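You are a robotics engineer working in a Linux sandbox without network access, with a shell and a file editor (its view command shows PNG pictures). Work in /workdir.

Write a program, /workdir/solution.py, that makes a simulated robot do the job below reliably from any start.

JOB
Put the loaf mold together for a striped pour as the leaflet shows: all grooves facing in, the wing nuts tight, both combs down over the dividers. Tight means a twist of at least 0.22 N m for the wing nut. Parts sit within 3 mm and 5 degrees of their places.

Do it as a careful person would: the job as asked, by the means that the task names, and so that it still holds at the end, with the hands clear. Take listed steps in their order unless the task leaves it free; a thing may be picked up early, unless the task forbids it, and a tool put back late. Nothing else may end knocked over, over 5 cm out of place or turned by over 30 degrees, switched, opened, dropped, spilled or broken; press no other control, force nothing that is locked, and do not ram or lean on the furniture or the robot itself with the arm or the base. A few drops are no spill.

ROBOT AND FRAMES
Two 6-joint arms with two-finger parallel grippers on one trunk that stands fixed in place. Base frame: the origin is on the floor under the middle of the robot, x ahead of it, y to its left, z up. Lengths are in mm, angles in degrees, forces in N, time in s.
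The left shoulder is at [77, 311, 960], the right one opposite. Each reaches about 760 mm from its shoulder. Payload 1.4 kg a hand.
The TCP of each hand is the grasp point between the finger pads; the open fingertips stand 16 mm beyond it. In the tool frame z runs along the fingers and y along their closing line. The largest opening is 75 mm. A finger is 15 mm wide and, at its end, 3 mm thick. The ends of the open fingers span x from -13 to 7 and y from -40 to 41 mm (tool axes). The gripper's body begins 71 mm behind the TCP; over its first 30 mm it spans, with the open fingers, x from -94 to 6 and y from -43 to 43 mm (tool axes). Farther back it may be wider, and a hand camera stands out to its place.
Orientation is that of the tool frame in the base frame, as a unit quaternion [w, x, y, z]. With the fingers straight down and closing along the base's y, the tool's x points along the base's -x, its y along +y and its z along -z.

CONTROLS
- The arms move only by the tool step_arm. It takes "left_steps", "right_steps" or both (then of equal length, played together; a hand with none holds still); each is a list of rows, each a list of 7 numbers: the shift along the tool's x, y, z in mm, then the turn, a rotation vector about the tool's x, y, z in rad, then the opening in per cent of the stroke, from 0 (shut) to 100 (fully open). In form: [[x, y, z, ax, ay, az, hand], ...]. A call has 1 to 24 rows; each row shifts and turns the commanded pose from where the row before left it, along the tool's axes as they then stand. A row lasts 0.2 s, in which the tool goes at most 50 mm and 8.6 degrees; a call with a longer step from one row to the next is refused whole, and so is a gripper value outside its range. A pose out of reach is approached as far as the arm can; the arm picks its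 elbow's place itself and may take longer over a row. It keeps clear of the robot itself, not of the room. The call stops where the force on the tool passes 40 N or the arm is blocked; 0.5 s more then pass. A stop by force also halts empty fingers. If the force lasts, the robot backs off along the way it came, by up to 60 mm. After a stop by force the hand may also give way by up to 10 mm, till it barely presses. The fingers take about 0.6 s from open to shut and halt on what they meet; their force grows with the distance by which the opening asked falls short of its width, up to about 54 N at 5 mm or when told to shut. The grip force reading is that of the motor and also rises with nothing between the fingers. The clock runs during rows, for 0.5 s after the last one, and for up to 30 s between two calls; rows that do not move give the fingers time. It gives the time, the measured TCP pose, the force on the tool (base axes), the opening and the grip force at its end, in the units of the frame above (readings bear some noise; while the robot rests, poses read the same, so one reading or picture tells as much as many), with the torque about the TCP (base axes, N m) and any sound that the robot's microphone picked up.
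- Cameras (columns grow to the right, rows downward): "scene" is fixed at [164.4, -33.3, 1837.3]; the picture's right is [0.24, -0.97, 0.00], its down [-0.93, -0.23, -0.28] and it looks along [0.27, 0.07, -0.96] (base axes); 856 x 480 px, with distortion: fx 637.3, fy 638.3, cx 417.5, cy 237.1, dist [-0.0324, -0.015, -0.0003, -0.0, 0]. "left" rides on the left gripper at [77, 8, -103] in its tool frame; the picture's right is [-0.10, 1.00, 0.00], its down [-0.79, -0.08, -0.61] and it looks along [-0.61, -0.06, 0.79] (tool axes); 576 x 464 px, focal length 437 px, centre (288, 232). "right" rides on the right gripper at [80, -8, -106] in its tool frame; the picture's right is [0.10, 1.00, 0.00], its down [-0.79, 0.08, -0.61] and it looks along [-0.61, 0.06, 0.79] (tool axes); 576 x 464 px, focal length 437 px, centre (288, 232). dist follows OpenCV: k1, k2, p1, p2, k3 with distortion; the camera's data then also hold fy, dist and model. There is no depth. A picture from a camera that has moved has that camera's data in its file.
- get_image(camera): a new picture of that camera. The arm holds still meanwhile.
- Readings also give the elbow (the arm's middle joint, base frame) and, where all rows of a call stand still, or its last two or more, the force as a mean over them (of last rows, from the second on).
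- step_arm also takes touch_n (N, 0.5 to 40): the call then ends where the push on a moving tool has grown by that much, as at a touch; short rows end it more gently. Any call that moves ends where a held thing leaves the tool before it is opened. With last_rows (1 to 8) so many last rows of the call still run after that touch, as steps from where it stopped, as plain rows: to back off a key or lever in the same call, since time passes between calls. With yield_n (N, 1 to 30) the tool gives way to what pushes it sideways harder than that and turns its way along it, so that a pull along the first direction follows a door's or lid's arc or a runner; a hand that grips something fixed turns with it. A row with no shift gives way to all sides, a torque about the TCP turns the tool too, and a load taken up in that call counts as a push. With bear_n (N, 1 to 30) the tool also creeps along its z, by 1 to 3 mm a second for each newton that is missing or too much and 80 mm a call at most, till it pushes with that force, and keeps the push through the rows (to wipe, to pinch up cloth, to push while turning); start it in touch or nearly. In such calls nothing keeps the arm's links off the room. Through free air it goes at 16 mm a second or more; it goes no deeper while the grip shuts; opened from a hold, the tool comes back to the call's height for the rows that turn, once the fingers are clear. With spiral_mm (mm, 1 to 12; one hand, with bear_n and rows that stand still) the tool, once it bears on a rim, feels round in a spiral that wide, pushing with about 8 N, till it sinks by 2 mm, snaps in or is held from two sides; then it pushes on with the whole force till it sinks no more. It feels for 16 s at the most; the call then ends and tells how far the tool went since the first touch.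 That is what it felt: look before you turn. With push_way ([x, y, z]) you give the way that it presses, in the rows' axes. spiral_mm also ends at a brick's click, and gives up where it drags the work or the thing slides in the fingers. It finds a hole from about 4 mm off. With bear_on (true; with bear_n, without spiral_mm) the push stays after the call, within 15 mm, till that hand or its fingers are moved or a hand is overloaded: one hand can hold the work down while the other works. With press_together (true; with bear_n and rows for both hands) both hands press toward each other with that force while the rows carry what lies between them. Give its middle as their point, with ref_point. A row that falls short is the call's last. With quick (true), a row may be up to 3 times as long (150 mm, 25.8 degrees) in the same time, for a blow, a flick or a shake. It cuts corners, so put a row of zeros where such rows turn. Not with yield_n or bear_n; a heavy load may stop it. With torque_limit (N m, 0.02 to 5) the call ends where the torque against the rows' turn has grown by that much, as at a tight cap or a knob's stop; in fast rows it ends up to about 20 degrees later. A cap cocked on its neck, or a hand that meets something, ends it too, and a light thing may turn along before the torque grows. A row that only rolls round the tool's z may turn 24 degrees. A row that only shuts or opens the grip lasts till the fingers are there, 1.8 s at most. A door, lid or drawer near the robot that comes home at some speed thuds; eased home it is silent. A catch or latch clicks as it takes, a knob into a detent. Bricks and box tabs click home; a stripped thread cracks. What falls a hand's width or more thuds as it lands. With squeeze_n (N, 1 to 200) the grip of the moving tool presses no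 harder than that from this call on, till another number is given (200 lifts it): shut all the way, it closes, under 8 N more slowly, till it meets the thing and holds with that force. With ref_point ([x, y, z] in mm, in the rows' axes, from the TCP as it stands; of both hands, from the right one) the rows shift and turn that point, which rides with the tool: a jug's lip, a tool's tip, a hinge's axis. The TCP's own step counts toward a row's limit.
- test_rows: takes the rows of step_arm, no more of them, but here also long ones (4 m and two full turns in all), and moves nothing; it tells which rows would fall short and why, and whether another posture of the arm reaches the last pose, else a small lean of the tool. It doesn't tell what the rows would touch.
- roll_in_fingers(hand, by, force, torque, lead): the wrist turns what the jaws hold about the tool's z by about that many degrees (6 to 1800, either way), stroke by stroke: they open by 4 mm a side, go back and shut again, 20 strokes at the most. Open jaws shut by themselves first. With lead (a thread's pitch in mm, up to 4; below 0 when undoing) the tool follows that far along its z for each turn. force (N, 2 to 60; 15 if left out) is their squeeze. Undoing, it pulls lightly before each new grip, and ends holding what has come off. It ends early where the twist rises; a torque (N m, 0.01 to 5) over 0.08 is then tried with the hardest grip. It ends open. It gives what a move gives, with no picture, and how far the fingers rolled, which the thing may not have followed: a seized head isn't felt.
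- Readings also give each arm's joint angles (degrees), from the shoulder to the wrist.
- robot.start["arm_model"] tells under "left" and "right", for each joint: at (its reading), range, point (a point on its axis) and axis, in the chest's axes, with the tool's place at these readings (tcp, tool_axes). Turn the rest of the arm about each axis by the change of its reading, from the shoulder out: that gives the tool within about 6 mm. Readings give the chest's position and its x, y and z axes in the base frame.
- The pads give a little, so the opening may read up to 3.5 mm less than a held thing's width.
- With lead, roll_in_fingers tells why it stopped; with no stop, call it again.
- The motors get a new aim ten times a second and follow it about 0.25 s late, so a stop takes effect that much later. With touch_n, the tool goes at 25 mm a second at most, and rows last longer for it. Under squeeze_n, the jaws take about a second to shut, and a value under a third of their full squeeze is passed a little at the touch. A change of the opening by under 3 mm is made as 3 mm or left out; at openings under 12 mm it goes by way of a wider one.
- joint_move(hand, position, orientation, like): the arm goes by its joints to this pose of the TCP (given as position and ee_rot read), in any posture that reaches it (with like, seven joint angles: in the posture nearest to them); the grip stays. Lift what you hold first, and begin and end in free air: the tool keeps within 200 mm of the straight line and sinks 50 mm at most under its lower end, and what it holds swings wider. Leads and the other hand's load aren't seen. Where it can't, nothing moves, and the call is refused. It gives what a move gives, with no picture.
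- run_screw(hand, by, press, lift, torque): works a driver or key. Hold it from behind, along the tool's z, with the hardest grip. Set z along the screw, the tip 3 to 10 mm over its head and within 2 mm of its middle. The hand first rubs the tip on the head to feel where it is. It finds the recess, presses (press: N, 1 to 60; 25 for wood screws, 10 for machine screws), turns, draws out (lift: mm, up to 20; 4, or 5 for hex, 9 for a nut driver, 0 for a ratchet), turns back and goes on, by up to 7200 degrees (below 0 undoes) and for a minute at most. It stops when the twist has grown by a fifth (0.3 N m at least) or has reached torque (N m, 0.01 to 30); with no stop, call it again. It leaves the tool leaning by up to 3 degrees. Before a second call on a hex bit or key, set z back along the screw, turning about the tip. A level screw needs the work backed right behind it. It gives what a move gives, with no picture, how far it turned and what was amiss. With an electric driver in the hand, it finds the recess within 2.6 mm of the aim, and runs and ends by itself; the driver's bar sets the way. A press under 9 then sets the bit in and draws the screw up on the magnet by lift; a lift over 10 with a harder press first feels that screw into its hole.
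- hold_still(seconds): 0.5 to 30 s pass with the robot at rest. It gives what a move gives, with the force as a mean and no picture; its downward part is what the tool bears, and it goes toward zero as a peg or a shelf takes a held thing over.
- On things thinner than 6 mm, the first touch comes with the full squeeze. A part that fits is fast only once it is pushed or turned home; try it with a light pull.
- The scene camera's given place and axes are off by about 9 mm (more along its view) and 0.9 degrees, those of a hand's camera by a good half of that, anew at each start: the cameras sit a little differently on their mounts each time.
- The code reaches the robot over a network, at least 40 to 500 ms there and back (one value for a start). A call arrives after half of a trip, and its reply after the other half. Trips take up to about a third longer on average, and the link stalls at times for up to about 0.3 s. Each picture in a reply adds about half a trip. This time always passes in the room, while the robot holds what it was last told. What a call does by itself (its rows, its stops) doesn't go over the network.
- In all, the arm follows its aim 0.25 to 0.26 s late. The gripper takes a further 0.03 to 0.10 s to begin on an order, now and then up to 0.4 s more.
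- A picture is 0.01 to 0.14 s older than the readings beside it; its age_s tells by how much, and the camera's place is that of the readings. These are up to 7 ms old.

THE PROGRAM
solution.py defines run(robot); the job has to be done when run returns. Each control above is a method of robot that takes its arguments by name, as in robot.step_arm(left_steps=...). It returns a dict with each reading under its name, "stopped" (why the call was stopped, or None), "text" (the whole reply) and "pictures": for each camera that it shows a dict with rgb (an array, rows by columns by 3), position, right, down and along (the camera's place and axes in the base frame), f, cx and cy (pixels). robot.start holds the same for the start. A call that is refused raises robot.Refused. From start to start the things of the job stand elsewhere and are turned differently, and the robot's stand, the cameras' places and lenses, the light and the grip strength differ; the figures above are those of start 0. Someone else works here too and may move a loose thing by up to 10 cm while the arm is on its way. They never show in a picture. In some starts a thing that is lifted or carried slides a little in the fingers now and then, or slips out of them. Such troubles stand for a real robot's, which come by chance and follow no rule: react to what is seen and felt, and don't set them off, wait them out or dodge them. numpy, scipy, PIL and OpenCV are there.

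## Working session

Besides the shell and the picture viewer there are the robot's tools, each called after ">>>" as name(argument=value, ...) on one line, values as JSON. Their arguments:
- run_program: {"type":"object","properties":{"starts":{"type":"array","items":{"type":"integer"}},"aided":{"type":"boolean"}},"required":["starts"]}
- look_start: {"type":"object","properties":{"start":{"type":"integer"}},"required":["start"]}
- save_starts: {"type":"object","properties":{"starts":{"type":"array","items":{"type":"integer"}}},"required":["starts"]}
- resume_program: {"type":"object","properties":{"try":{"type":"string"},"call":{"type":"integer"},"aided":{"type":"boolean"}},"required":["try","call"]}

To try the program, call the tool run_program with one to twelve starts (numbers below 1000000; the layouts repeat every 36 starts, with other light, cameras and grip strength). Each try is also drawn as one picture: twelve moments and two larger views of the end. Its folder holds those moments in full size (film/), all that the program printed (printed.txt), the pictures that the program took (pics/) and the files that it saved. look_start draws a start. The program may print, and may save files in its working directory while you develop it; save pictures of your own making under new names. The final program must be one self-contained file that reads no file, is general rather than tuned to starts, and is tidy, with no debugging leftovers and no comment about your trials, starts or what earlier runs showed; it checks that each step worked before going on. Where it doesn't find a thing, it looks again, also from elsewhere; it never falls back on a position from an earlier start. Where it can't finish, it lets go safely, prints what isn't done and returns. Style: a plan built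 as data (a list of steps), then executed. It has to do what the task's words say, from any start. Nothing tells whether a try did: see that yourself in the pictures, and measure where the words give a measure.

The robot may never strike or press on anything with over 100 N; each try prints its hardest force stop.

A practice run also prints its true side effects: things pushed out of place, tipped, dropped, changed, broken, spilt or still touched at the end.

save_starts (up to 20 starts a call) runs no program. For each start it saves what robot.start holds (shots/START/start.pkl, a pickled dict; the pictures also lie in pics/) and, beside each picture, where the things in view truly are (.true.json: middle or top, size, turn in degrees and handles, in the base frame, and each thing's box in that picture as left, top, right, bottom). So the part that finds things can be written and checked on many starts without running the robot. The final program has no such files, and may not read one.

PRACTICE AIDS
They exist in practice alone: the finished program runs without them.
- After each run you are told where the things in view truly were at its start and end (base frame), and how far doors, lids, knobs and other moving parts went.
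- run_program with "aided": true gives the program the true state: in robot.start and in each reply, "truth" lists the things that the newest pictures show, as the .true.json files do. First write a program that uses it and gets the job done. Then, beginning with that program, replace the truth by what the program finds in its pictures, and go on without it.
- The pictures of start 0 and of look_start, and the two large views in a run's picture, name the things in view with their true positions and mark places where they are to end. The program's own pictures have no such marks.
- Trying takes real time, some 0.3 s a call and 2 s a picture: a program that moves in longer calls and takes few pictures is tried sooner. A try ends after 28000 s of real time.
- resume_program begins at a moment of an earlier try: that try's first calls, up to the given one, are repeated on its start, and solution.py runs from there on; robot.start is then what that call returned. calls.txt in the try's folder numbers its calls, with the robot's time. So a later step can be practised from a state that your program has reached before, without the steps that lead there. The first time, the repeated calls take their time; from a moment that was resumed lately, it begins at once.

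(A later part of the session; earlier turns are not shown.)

View /workdir/pics/m0.png

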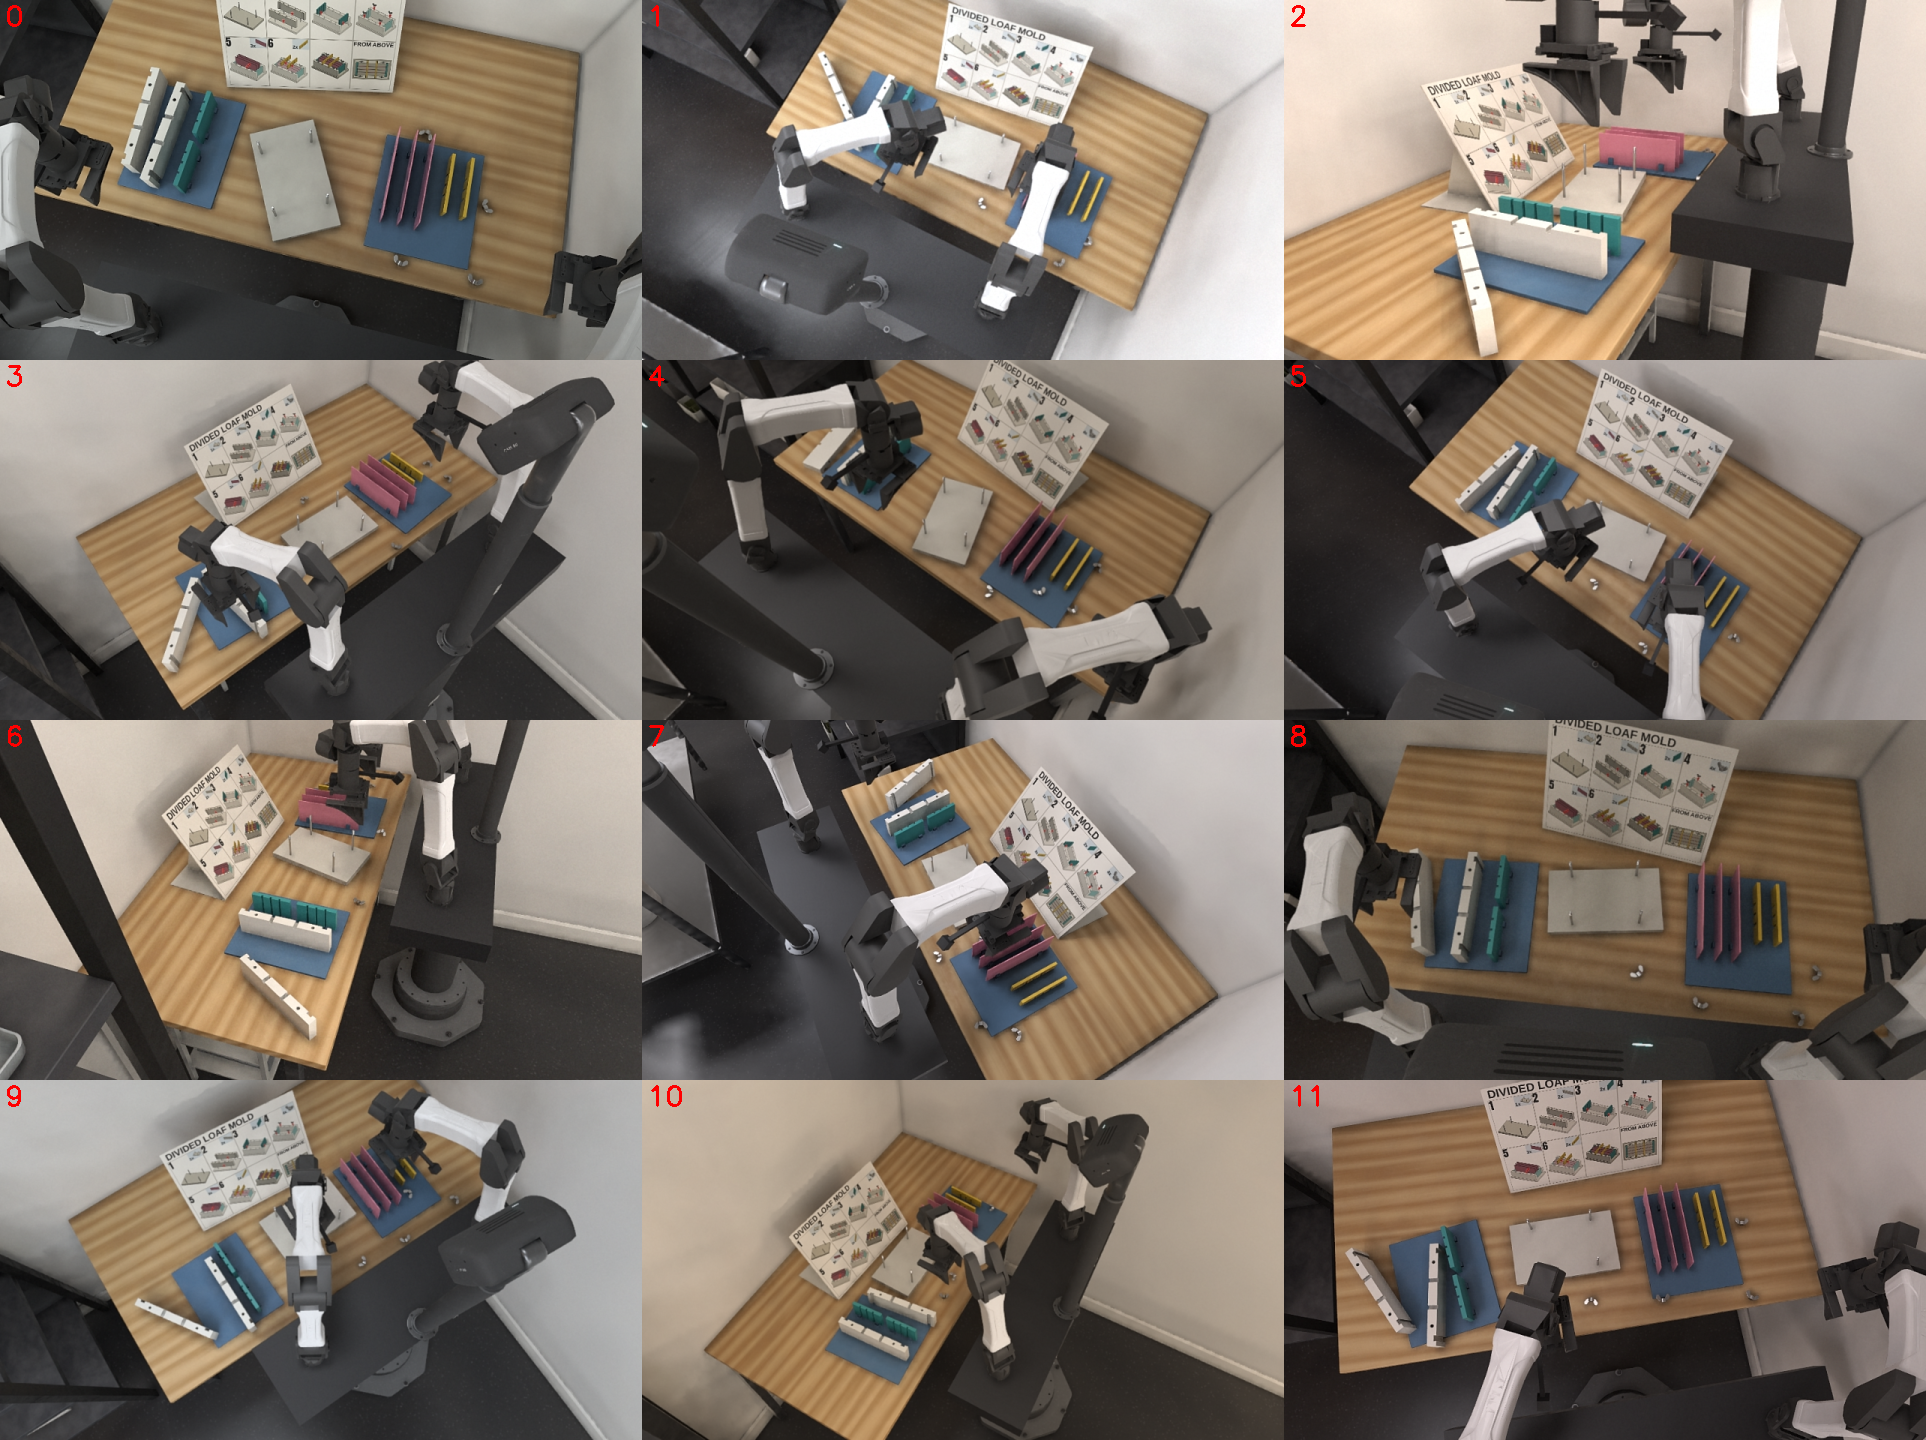

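View /workdir/pics/m1.png

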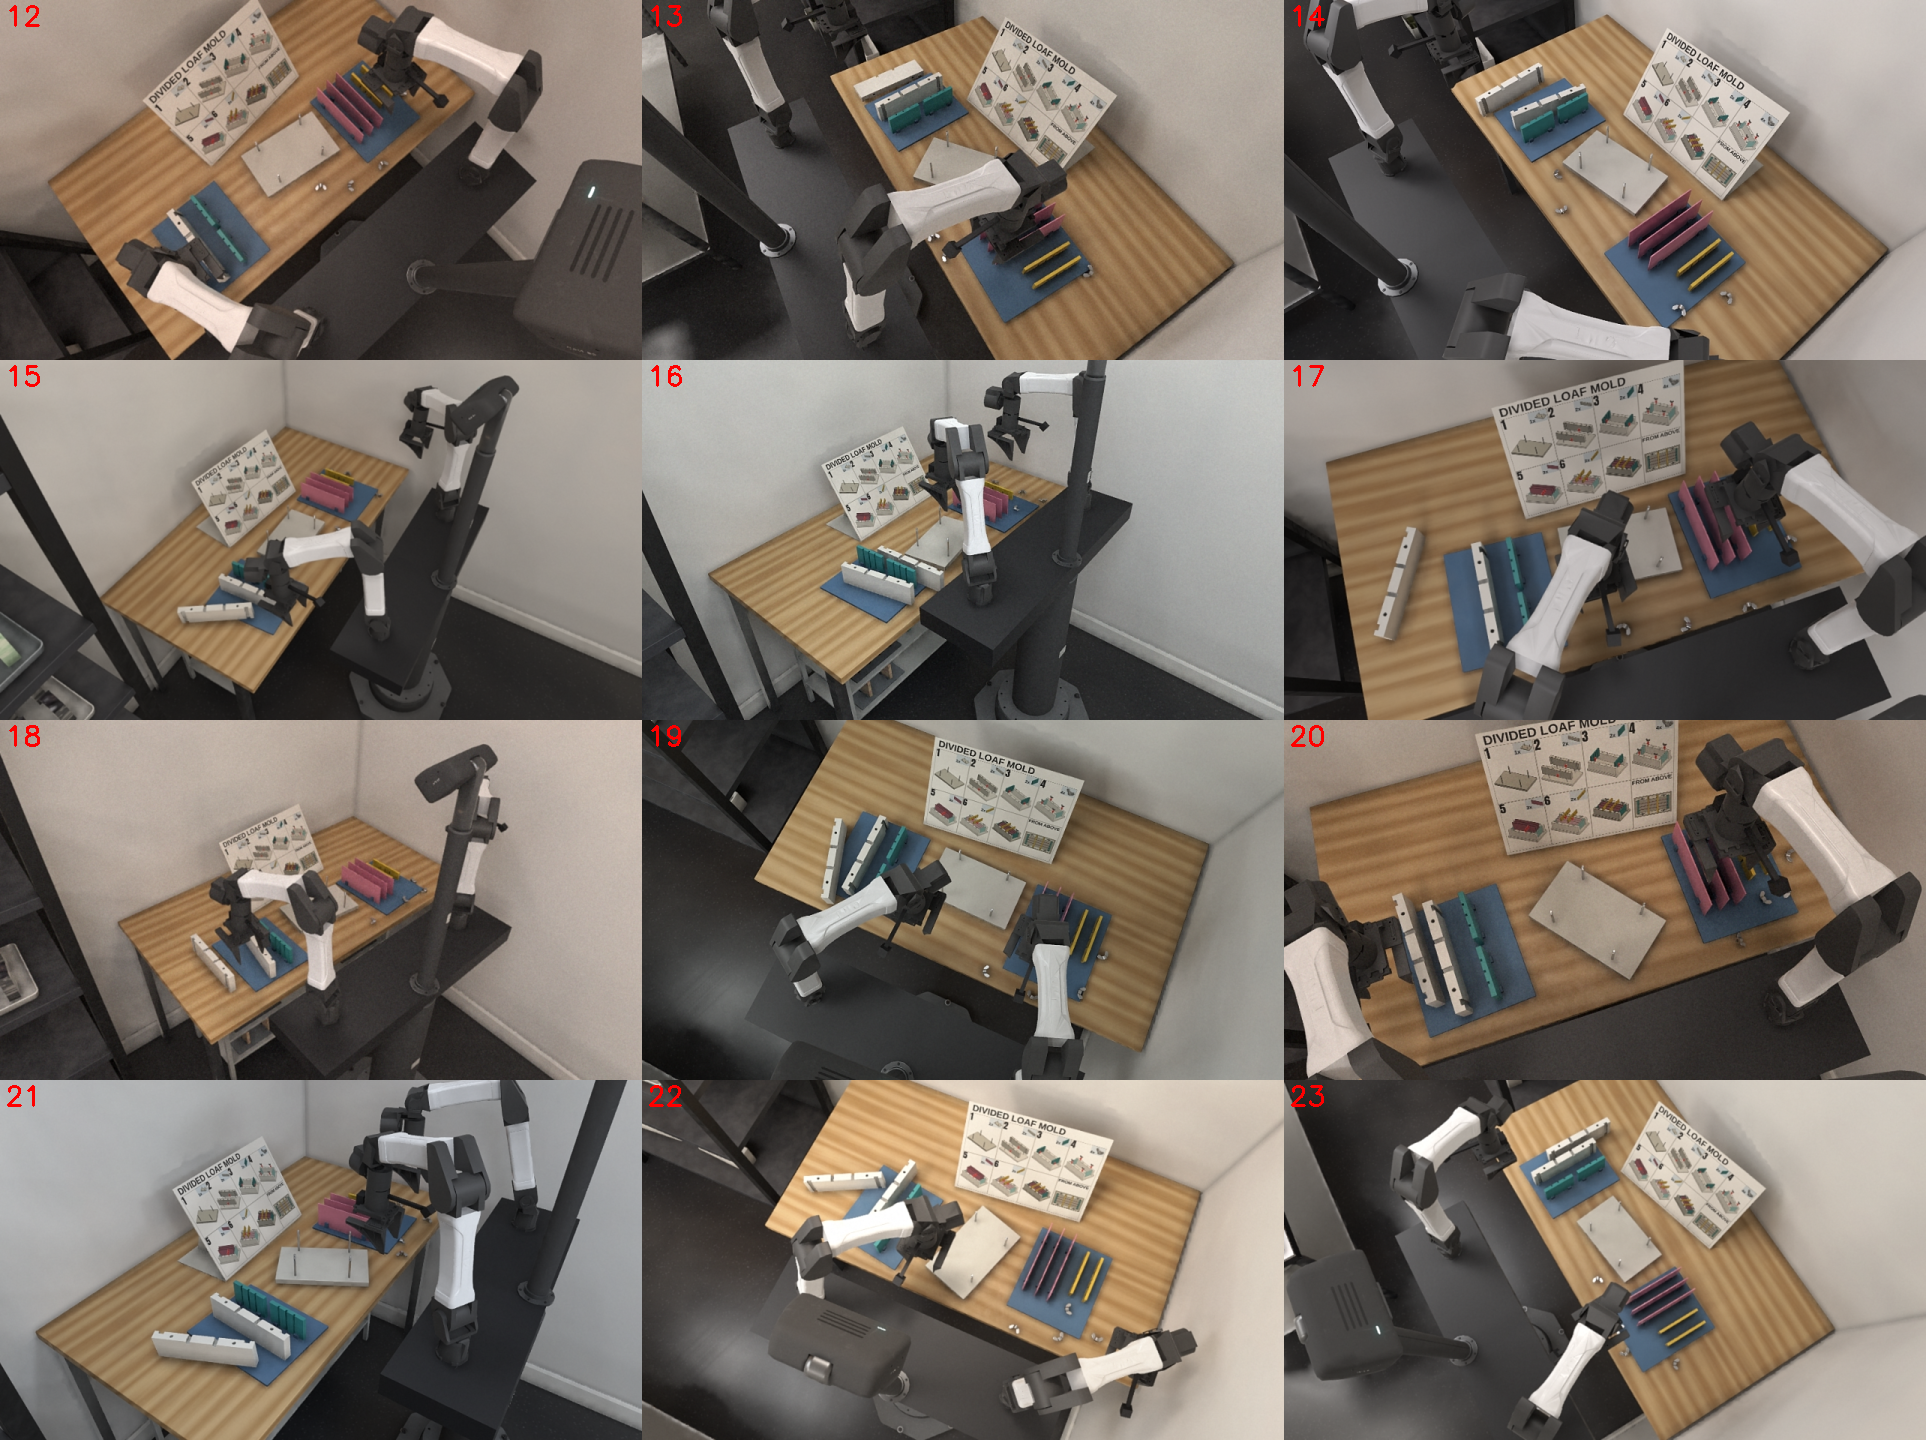

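View /workdir/pics/m2.png

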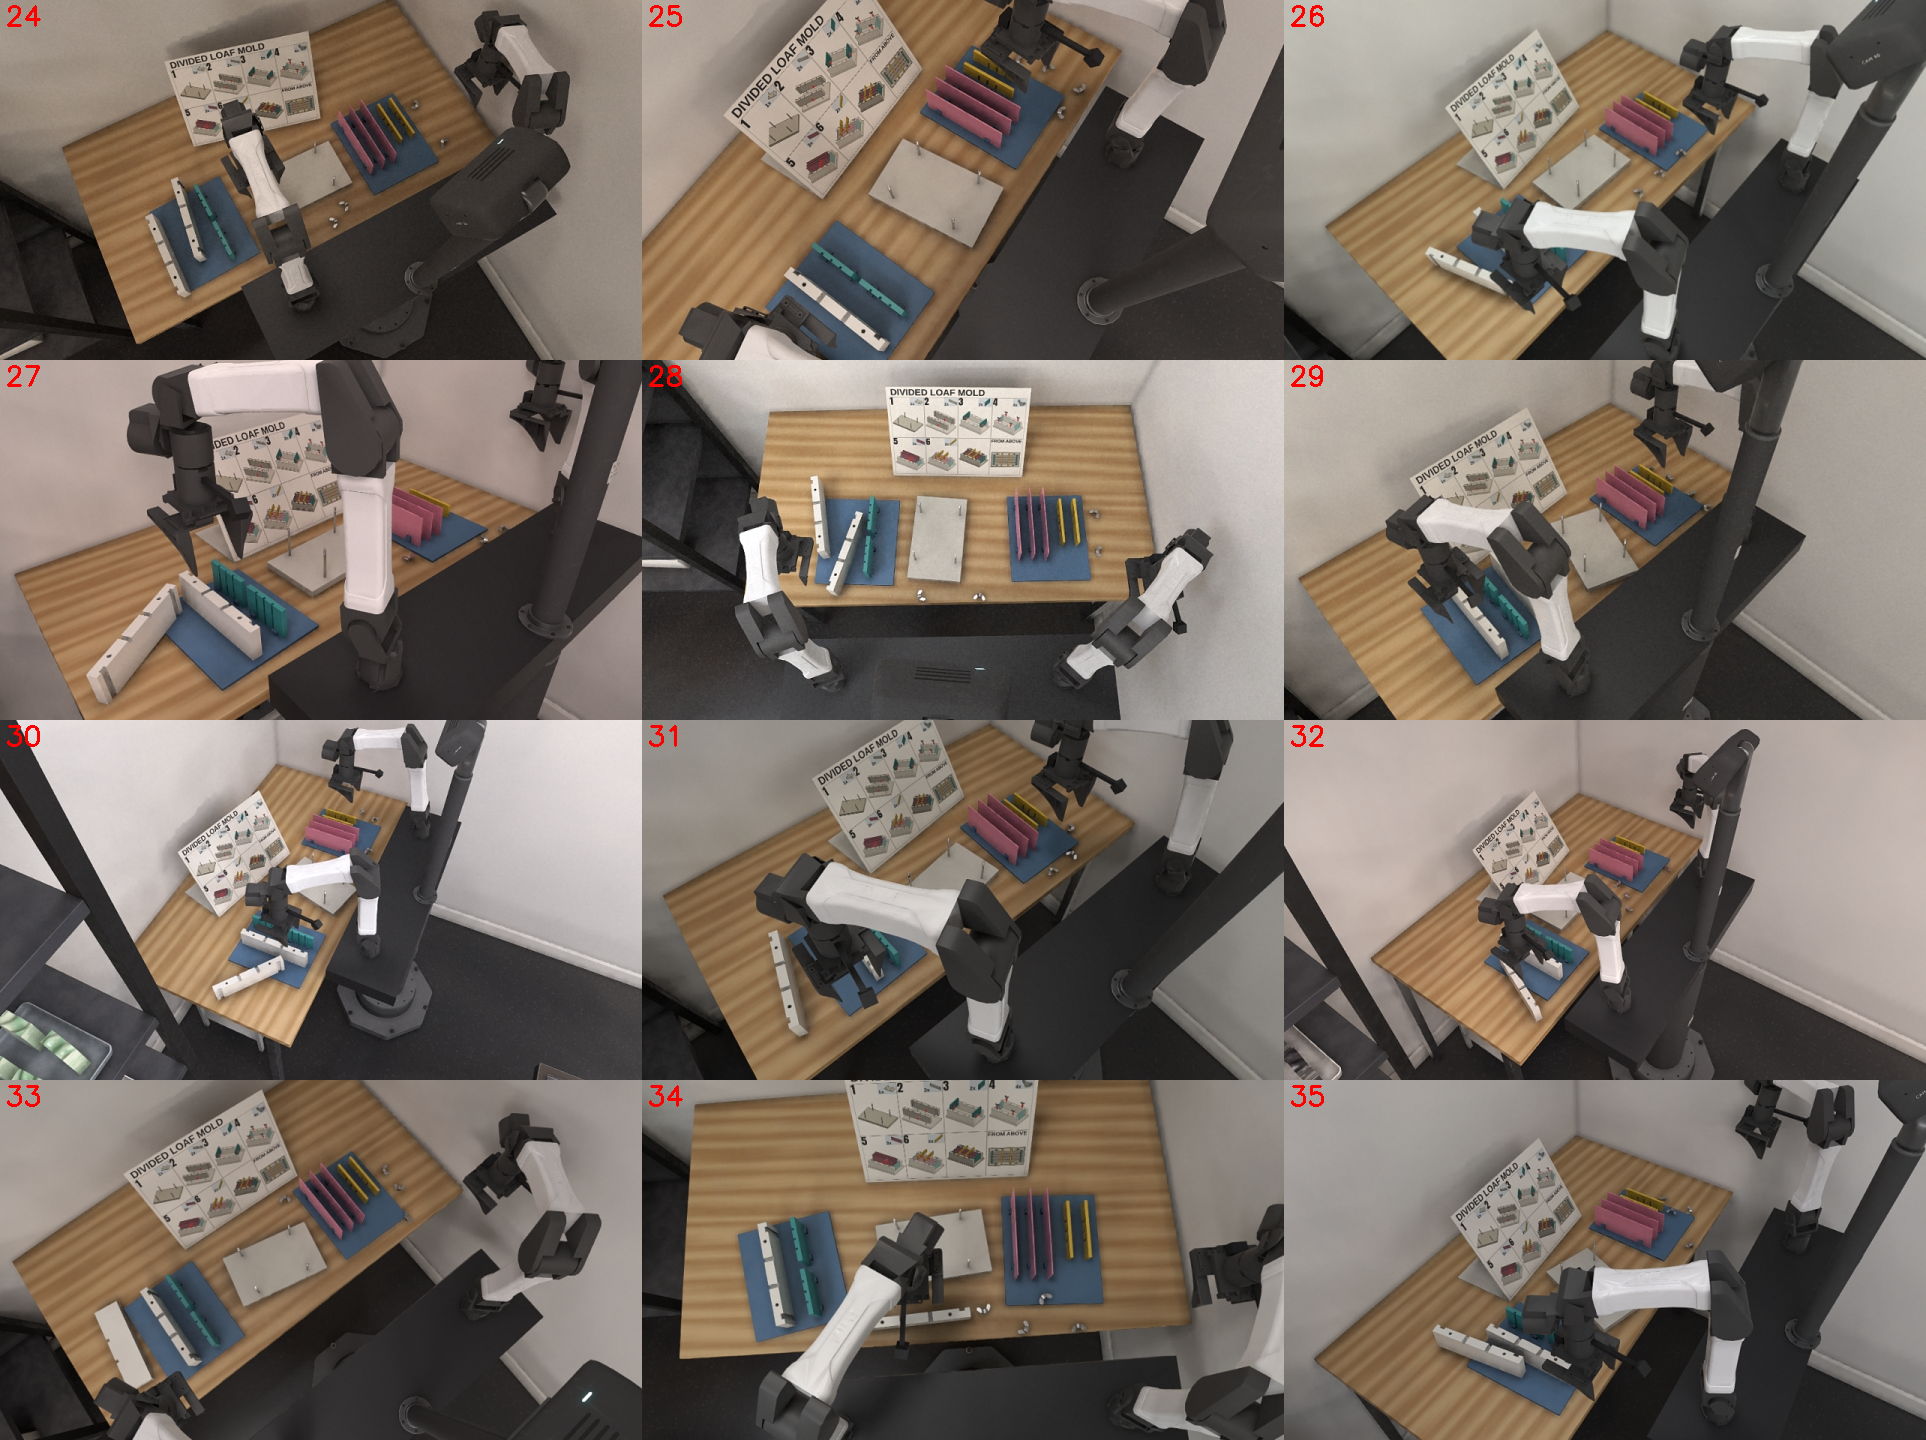

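```bash
mkdir -p /workdir/src /workdir/exp /workdir/tools; cd /workdir
cat > exp/e1.py <<'E'
import numpy as np, time, pickle, os, sys
from scipy.spatial.transform import Rotation as Rot
def pose(r,h):
    q=r[h+'_ee_rot']; T=np.eye(4); T[:3,:3]=Rot.from_quat([q[1],q[2],q[3],q[0]]).as_matrix(); T[:3,3]=r[h+'_position']; return T
def run(robot):
    print(os.getcwd(), sys.version, [a for a in dir(robot) if not a.startswith('_')])
    print(robot.start.keys())
    def show(r,t0):
        print('real %.2f'%(time.time()-t0), list(r.get('pictures',{}).keys()), [k for k in r if k not in ('text',)])
        print(r['text'])
    t0=time.time(); r=robot.step_arm(left_steps=[[0,0,0,0,0,0,100]]); show(r,t0)
    t0=time.time(); r=robot.step_arm(left_steps=[[0,0,0,0,0,0,100]]); show(r,t0)
    for k in range(3):
        t0=time.time(); r=robot.step_arm(left_steps=[[-25,0,0,0,0,0,100]]*2); print(time.time()-t0, r['t'], r['left_position'], r['left_ee_rot'], r['left_force'])
    for k in range(3):
        t0=time.time(); r=robot.step_arm(left_steps=[[0,0,0,0,0,0,100]]); print(time.time()-t0, r['t'], r['left_position'], r['left_ee_rot'], r['left_force'])
    for d in (1,1,1,1,1,1,-1,-1,-1,-1,-1,-1):
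        t0=time.time(); r=robot.step_arm(left_steps=[[0,d,0,0,0,0,100]]); print('y',d, r['t'], r['left_position'], r['left_ee_rot'], r['left_force'])
    for d in (1,1,1,1,1,1,-1,-1,-1,-1,-1,-1):
        t0=time.time(); r=robot.step_arm(left_steps=[[0,0,d,0,0,0,100]]); print('z',d, r['t'], r['left_position'], r['left_ee_rot'], r['left_force'])
    t0=time.time(); r=robot.get_image(camera='left'); show(r,t0); print({k:v for k,v in r['pictures']['left'].items() if k!='rgb'})
    t0=time.time(); r=robot.hold_still(seconds=1); show(r,t0)
    t0=time.time(); r=robot.test_rows(left_steps=[[-600,0,0,0,0,0,100]]); show(r,t0)
    t0=time.time(); r=robot.step_arm(left_steps=[[0,0,0,0,0,0,0]]); show(r,t0)
    t0=time.time(); r=robot.get_image(camera='left')
    t0=time.time(); r=robot.roll_in_fingers(hand='left',by=360); show(r,t0)
    print(r.get('truth'))
E
cp exp/e1.py solution.py
```

```text
(no output)
```

>>> run_program(starts=[0], aided=true)

```text
start 0: the program ran to its end; ended at 34 s after 38 calls; force stops 0; side effects: none; picture: runs/003_start0/film.png
truly, at the start (base frame, mm): mold base middle [456.0, 103.0, 789.0], turned 27.0 degrees; long wall middle [508.0, 485.0, 783.0], turned -177.0 degrees; grooved end plate middle [547.0, 346.0, 783.0], turned -91.0 degrees; long wall middle [484.0, 420.0, 783.0], turned -1.0 degrees; grooved end plate middle [417.0, 349.0, 783.0], turned -91.0 degrees; divider middle [506.0, -113.0, 790.0], turned 0.0 degrees; divider middle [506.0, -153.0, 790.0], turned 0.0 degrees; divider middle [506.0, -193.0, 790.0], turned 0.0 degrees; spacer comb middle [521.0, -250.0, 767.0], turned -90.0 degrees; spacer comb middle [521.0, -295.0, 767.0], turned -90.0 degrees; wing nut middle [496.0, -351.0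, 747.0], turned 34.0 degrees; wing nut middle [321.0, -348.0, 747.0], turned 76.0 degrees; wing nut middle [642.0, -183.0, 747.0], turned -111.0 degrees; wing nut middle [324.0, -178.0, 747.0], turned 73.0 degrees; mold wall board middle [483.0, 392.0, 750.0], turned -91.0 degrees; mold divider board middle [481.0, -210.0, 754.0], turned -90.0 degrees
truly, at the end (base frame, mm): mold base middle [456.0, 103.0, 789.0], turned 27.0 degrees; long wall middle [508.0, 485.0, 783.0], turned -177.0 degrees; grooved end plate middle [547.0, 346.0, 783.0], turned -91.0 degrees; long wall middle [484.0, 420.0, 783.0], turned -1.0 degrees; grooved end plate middle [417.0, 349.0, 783.0], turned -91.0 degrees; divider middle [506.0, -113.0, 790.0], turned 0.0 degrees; divider middle [506.0, -153.0, 790.0], turned 0.0 degrees; divider middle [506.0, -193.0, 790.0], turned 0.0 degrees; spacer comb middle [521.0, -250.0, 767.0], turned -90.0 degrees; spacer comb middle [521.0, -295.0, 767.0], turned -90.0 degrees; wing nut middle [496.0, -351.0, 747.0], turned 34.0 degrees; wing nut middle [321.0, -348.0, 747.0], turned 76.0 degrees; wing nut middle [642.0, -183.0, 747.0], turned -111.0 degrees; wing nut middle [324.0, -178.0, 747.0], turned 73.0 degrees; mold wall board middle [483.0, 392.0, 750.0], turned -91.0 degrees; mold divider board middle [481.0, -210.0, 754.0], turned -90.0 degrees
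03.3, 71.3, 90.6, -33.3]
right_elbow: [95.8, -322.9, 1222.9]
chest position: [0.0, 0.1, 960.1]
chest axes: [[1.0, 0.0, 0.0], [0.0, 1.0, 0.0], [0.0, 0.0, 1.0]]
fingers rolled: 0.0
strokes: 0
stopped: the jaws are shut, and hold nothing
[{'name': 'mold base', 'centre': [456.0, 103.0, 789.0], 'size': [270.0, 160.0, 98.0], 'yaw': 27.0, 'tilt': 0, 'foot_top_z': [740.0, 838.0]}, {'name': 'long wall', 'centre': [508.0, 485.0, 783.0], 'size': [250.0, 22.0, 70.0], 'yaw': -177.0, 'tilt': 0, 'foot_top_z': [748.0, 818.0]}, {'name': 'grooved end plate', 'centre': [547.0, 346.0, 783.0], 'size': [12.0, 111.0, 70.0], 'yaw': -91.0, 'tilt': 0, 'foot_top_z': [748.0, 818.0]}, {'name': 'long wall', 'centre': [484.0, 420.0, 783.0], 'size': [250.0, 22.0, 70.0], 'yaw': -1.0, 'tilt': 0, 'foot_top_z': [748.0, 818.0]}, {'name': 'grooved end plate', 'centre': [417.0, 349.0, 783.0], 'size': [12.0, 111.0, 70.0], 'yaw': -91.0, 'tilt': 0, 'foot_top_z': [748.0, 818.0]}, {'name': 'divider', 'centre': [506.0, -113.0, 790.0], 'size': [209.0, 3.0, 85.0], 'yaw': 0.0, 'tilt': 2, 'foot_top_z': [748.0, 833.0]}, {'name': 'divider', 'centre': [506.0, -153.0, 790.0], 'size': [209.0, 3.0, 85.0], 'yaw': 0.0, 'tilt': 2, 'foot_top_z': [748.0, 833.0]}, {'name': 'divider', 'centre': [506.0, -193.0, 790.0], 'size': [209.0, 3.0, 85.0], 'yaw': 0.0, 'tilt': 2, 'foot_top_z': [748.0, 833.0]}, {'name': 'spacer comb', 'centre': [521.0, -250.0, 767.0], 'size': [8.0, 144.0, 38.0], 'yaw': -90.0, 'tilt': 0, 'foot_top_z': [748.0, 786.0]}, {'name': 'spacer comb', 'centre': [521.0, -295.0, 767.0], 'size': [8.0, 144.0, 38.0], 'yaw': -90.0, 'tilt': 0, 'foot_top_z': [748.0, 786.0]}, {'name': 'wing nut', 'centre': [496.0, -351.0, 747.0], 'size': [35.0, 15.0, 19.0], 'yaw': 34.0, 'tilt': 90, 'foot_top_z': [740.0, 755.0]}, {'name': 'wing nut',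 'centre': [321.0, -348.0, 747.0], 'size': [35.0, 15.0, 19.0], 'yaw': 76.0, 'tilt': 90, 'foot_top_z': [740.0, 755.0]}, {'name': 'wing nut', 'centre': [642.0, -183.0, 747.0], 'size': [35.0, 15.0, 19.0], 'yaw': -111.0, 'tilt': 90, 'foot_top_z': [740.0, 755.0]}, {'name': 'wing nut', 'centre': [324.0, -178.0, 747.0], 'size': [35.0, 15.0, 19.0], 'yaw': 73.0, 'tilt': 90, 'foot_top_z': [740.0, 755.0]}, {'name': 'mold wall board', 'centre': [483.0, 392.0, 750.0], 'size': [240.0, 280.0, 20.0], 'yaw': -91.0, 'tilt': 0, 'foot_top_z': [740.0, 760.0]}, {'name': 'mold divider board', 'centre': [481.0, -210.0, 754.0], 'size': [240.0, 280.0, 28.0], 'yaw': -90.0, 'tilt': 0, 'foot_top_z': [740.0, 768.0]}]
```

```bash
cd /workdir/runs/003_start0; ls -R . | head -40; grep -v -E "^(right_|chest|left_elbow|left_wrist|left_joint|left_grasp)" printed.txt | cut -c1-420 | head -120; head -5 calls.txt
```

```text
.:
calls.txt
film
film.png
pics
printed.txt
solution.py

./film:
00_0s.png
01_6s.png
02_6s.png
03_11s.png
04_16s.png
05_16s.png
06_21s.png
07_21s.png
08_26s.png
09_32s.png
10_32s.png
11_34s.png

./pics:
000_left.json
000_left.png
000_right.json
000_right.png
000_scene.json
000_scene.png
038_left.json
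038_left.png
042_left.json
042_left.png
/workdir/runs/003_start0 3.13.15 (main, Aug  5 2026, 12:25:43) [GCC 15.3.0] ['Refused', 'start']
dict_keys(['stopped', 'text', 't', 'left_position', 'left_ee_rot', 'left_force', 'left_wrist_torque', 'left_finger_gap', 'left_grasp_force', 'left_joint angles', 'left_elbow', 'right_position', 'right_ee_rot', 'right_force', 'right_wrist_torque', 'right_finger_gap', 'right_grasp_force', 'right_joint angles', 'right_elbow', 'chest position', 'chest axes', 'truth', 'pictures', 'arm_model'])
real 0.37 [] ['stopped', 't', 'left_position', 'left_ee_rot', 'left_force', 'left_mean force', 'left_wrist_torque', 'left_finger_gap', 'left_grasp_force', 'left_joint angles', 'left_elbow', 'right_position', 'right_ee_rot', 'right_force', 'right_mean force', 'right_wrist_torque', 'right_finger_gap', 'right_grasp_force', 'right_joint angles', 'right_elbow', "left joints allow a turn about the tool's z of", 'chest posi
t: 0.8
left_position: [262.0, 460.1, 1000.5]
left_ee_rot: [0.002, -0.001, 1.0, 0.006]
left_force: [0.4, 0.0, 0.9]
left_mean force: [-0.01, 0.14, 0.22]
left_finger_gap: 74.9
left joints allow a turn about the tool's z of: [80.0, -160.0]
real 0.37 [] ['stopped', 't', 'left_position', 'left_ee_rot', 'left_force', 'left_mean force', 'left_wrist_torque', 'left_finger_gap', 'left_grasp_force', 'left_joint angles', 'left_elbow', 'right_position', 'right_ee_rot', 'right_force', 'right_mean force', 'right_wrist_torque', 'right_finger_gap', 'right_grasp_force', 'right_joint angles', 'right_elbow', "left joints allow a turn about the tool's z of", 'chest posi
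t: 1.7
left_position: [262.0, 460.1, 1000.5]
left_ee_rot: [0.002, -0.001, 1.0, 0.006]
left_force: [0.2, -0.5, 0.6]
left_mean force: [0.17, 0.21, 0.08]
left_finger_gap: 74.9
left joints allow a turn about the tool's z of: [80.0, -160.0]
0.4557371139526367 2.7 [310.2, 460.6, 1000.2] [0.004, -0.001, 1.0, 0.007] [-1.5, -0.8, -1.2]
0.45435428619384766 3.8 [358.9, 460.2, 1001.4] [0.003, -0.002, 1.0, 0.006] [-2.5, -1.2, -1.6]
0.4622828960418701 4.8 [386.2, 459.6, 1000.0] [0.005, 0.0, 1.0, 0.006] [-2.3, -1.0, 0.0]
0.36330628395080566 5.7 [386.3, 459.6, 1000.0] [0.005, 0.0, 1.0, 0.006] [-0.4, -0.2, -0.5]
0.6257081031799316 6.6 [386.4, 459.6, 1000.0] [0.005, 0.0, 1.0, 0.006] [-0.9, -0.3, -1.4]
0.36385607719421387 7.4 [386.4, 459.6, 1000.0] [0.005, 0.0, 1.0, 0.006] [-0.1, -0.4, -0.5]
y 1 8.3 [387.4, 460.5, 1000.6] [0.005, -0.001, 1.0, 0.006] [-0.2, 0.0, 0.2]
y 1 9.1 [387.5, 461.0, 1000.2] [0.003, -0.001, 1.0, 0.005] [-1.6, -0.9, -0.6]
y 1 10.0 [387.3, 461.7, 1000.1] [0.004, -0.001, 1.0, 0.006] [-0.6, 0.0, 0.0]
y 1 10.8 [387.1, 462.2, 1000.1] [0.004, -0.001, 1.0, 0.006] [-0.4, -0.7, 0.5]
y 1 11.7 [387.3, 462.9, 1000.0] [0.003, -0.001, 1.0, 0.005] [0.3, 0.4, -0.1]
y 1 12.8 [388.5, 464.8, 1000.3] [0.007, -0.002, 1.0, 0.006] [2.0, 0.2, 0.7]
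y -1 13.6 [387.9, 464.1, 999.9] [0.005, -0.001, 1.0, 0.006] [-0.2, 0.6, -0.8]
y -1 14.5 [388.0, 464.0, 999.9] [0.005, -0.001, 1.0, 0.006] [1.0, 0.7, 0.2]
y -1 15.3 [387.9, 463.4, 999.5] [0.004, 0.0, 1.0, 0.005] [0.3, -0.3, 0.2]
y -1 16.2 [387.7, 462.7, 998.5] [0.003, 0.0, 1.0, 0.005] [0.4, 0.7, 0.5]
y -1 17.1 [386.8, 461.4, 998.1] [0.002, -0.001, 1.0, 0.004] [1.4, 0.8, 0.2]
y -1 17.9 [387.1, 460.6, 998.2] [0.001, -0.001, 1.0, 0.004] [0.9, 0.8, 0.5]
z 1 18.8 [386.9, 460.3, 997.2] [0.001, -0.001, 1.0, 0.004] [-0.2, 1.2, 0.4]
z 1 19.7 [386.8, 460.5, 996.5] [0.001, -0.001, 1.0, 0.004] [0.4, 0.5, 0.8]
z 1 20.5 [386.6, 460.1, 995.2] [0.001, -0.001, 1.0, 0.004] [1.4, 0.8, 0.5]
z 1 21.4 [386.6, 460.0, 995.1] [0.001, 0.0, 1.0, 0.004] [-0.1, 0.2, -0.2]
z 1 22.2 [387.1, 460.2, 993.6] [0.002, 0.0, 1.0, 0.004] [0.7, 0.0, 1.7]
z 1 23.1 [386.8, 460.5, 992.4] [0.002, 0.0, 1.0, 0.004] [1.0, 0.3, 1.1]
z -1 23.9 [386.6, 460.3, 992.3] [0.001, 0.0, 1.0, 0.004] [0.3, 0.0, -0.5]
z -1 24.8 [387.3, 460.8, 993.9] [0.003, -0.001, 1.0, 0.005] [-0.9, -0.3, -0.6]
z -1 25.6 [387.4, 460.3, 995.1] [0.003, -0.001, 1.0, 0.005] [-0.7, -0.1, -0.2]
z -1 26.5 [387.1, 460.4, 996.4] [0.003, -0.001, 1.0, 0.005] [-0.3, 0.8, -0.7]
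z -1 27.4 [387.1, 460.1, 996.4] [0.003, -0.001, 1.0, 0.005] [-0.4, -0.7, -0.6]
z -1 28.2 [387.0, 460.2, 997.6] [0.004, -0.001, 1.0, 0.005] [-0.7, 0.2, -0.9]
real 0.38 ['left'] ['stopped', 'taken', 'truth', 'pictures']
taken
{'position': array([ 309.4,  466.4, 1100.4]), 'right': array([0.0958, 0.9954, 0.0115]), 'down': array([ 0.7831, -0.0825,  0.6164]), 'along': array([ 0.6144, -0.0501, -0.7873]), 'f': 436.6, 'cx': 288.0, 'cy': 232.0, 'age_s': 0.043}
real 0.70 [] ['stopped', 't', 'left_position', 'left_ee_rot', 'left_force', 'left_mean force', 'left_wrist_torque', 'left_finger_gap', 'left_grasp_force', 'left_joint angles', 'left_elbow', 'right_position', 'right_ee_rot', 'right_force', 'right_mean force', 'right_wrist_torque', 'right_finger_gap', 'right_grasp_force', 'right_joint angles', 'right_elbow', 'chest position', 'chest axes', 'truth', 'pictures']
t: 30.1
left_position: [387.1, 460.2, 997.6]
left_ee_rot: [0.004, -0.001, 1.0, 0.005]
left_force: [-0.6, -0.1, -0.5]
left_mean force: [-0.14, -0.14, -0.4]
left_finger_gap: 74.9
real 0.15 [] ['stopped', 'left hand would fall short', 'truth', 'pictures']
left hand would fall short: row 1 (row 1: joint 4 at its end (1 is at the shoulder); short by 596.0 mm and 0.0 degrees; no clear posture reaches the last pose from here)
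real 0.55 [] ['stopped', 't', 'left_position', 'left_ee_rot', 'left_force', 'left_mean force', 'left_wrist_torque', 'left_finger_gap', 'left_grasp_force', 'left_joint angles', 'left_elbow', 'right_position', 'right_ee_rot', 'right_force', 'right_mean force', 'right_wrist_torque', 'right_finger_gap', 'right_grasp_force', 'right_joint angles', 'right_elbow', "left joints allow a turn about the tool's z of", 'chest posi
t: 31.5
left_position: [387.4, 460.0, 999.6]
left_ee_rot: [0.004, 0.0, 1.0, 0.007]
left_force: [-0.3, 0.2, -0.1]
left_mean force: [-0.7, -0.62, -0.14]
left_finger_gap: 0.0
left joints allow a turn about the tool's z of: [90.0, -150.0]
real 1.14 [] ['stopped', 't', 'left_position', 'left_ee_rot', 'left_force', 'left_mean force', 'left_wrist_torque', 'left_finger_gap', 'left_grasp_force', 'left_joint angles', 'left_elbow', 'right_position', 'right_ee_rot', 'right_force', 'right_mean force', 'right_wrist_torque', 'right_finger_gap', 'right_grasp_force', 'right_joint angles', 'right_elbow', 'chest position', 'chest axes', 'fingers rolled', 'strokes', 
t: 33.9
left_position: [387.3, 460.3, 999.6]
left_ee_rot: [0.004, -0.001, 1.0, 0.007]
left_force: [-0.5, 0.1, -0.3]
left_mean force: [-0.22, -0.04, -0.15]
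left_finger_gap: 0.0
fingers rolled: 0.0
strokes: 0
stopped: the jaws are shut, and hold nothing
[{'name': 'mold base', 'centre': [456.0, 103.0, 789.0], 'size': [270.0, 160.0, 98.0], 'yaw': 27.0, 'tilt': 0, 'foot_top_z': [740.0, 838.0]}, {'name': 'long wall', 'centre': [508.0, 485.0, 783.0], 'size': [250.0, 22.0, 70.0], 'yaw': -177.0, 'tilt': 0, 'foot_top_z': [748.0, 818.0]}, {'name': 'grooved end plate', 'centre': [547.0, 346.0, 783.0], 'size': [12.0, 111.0, 70.0], 'yaw': -91.0, 'tilt': 0, 'foot_top_z': [748.0,
1 0.8 s step_arm
2 1.7 s step_arm
3 2.7 s step_arm
4 3.8 s step_arm
5 4.8 s step_arm
```

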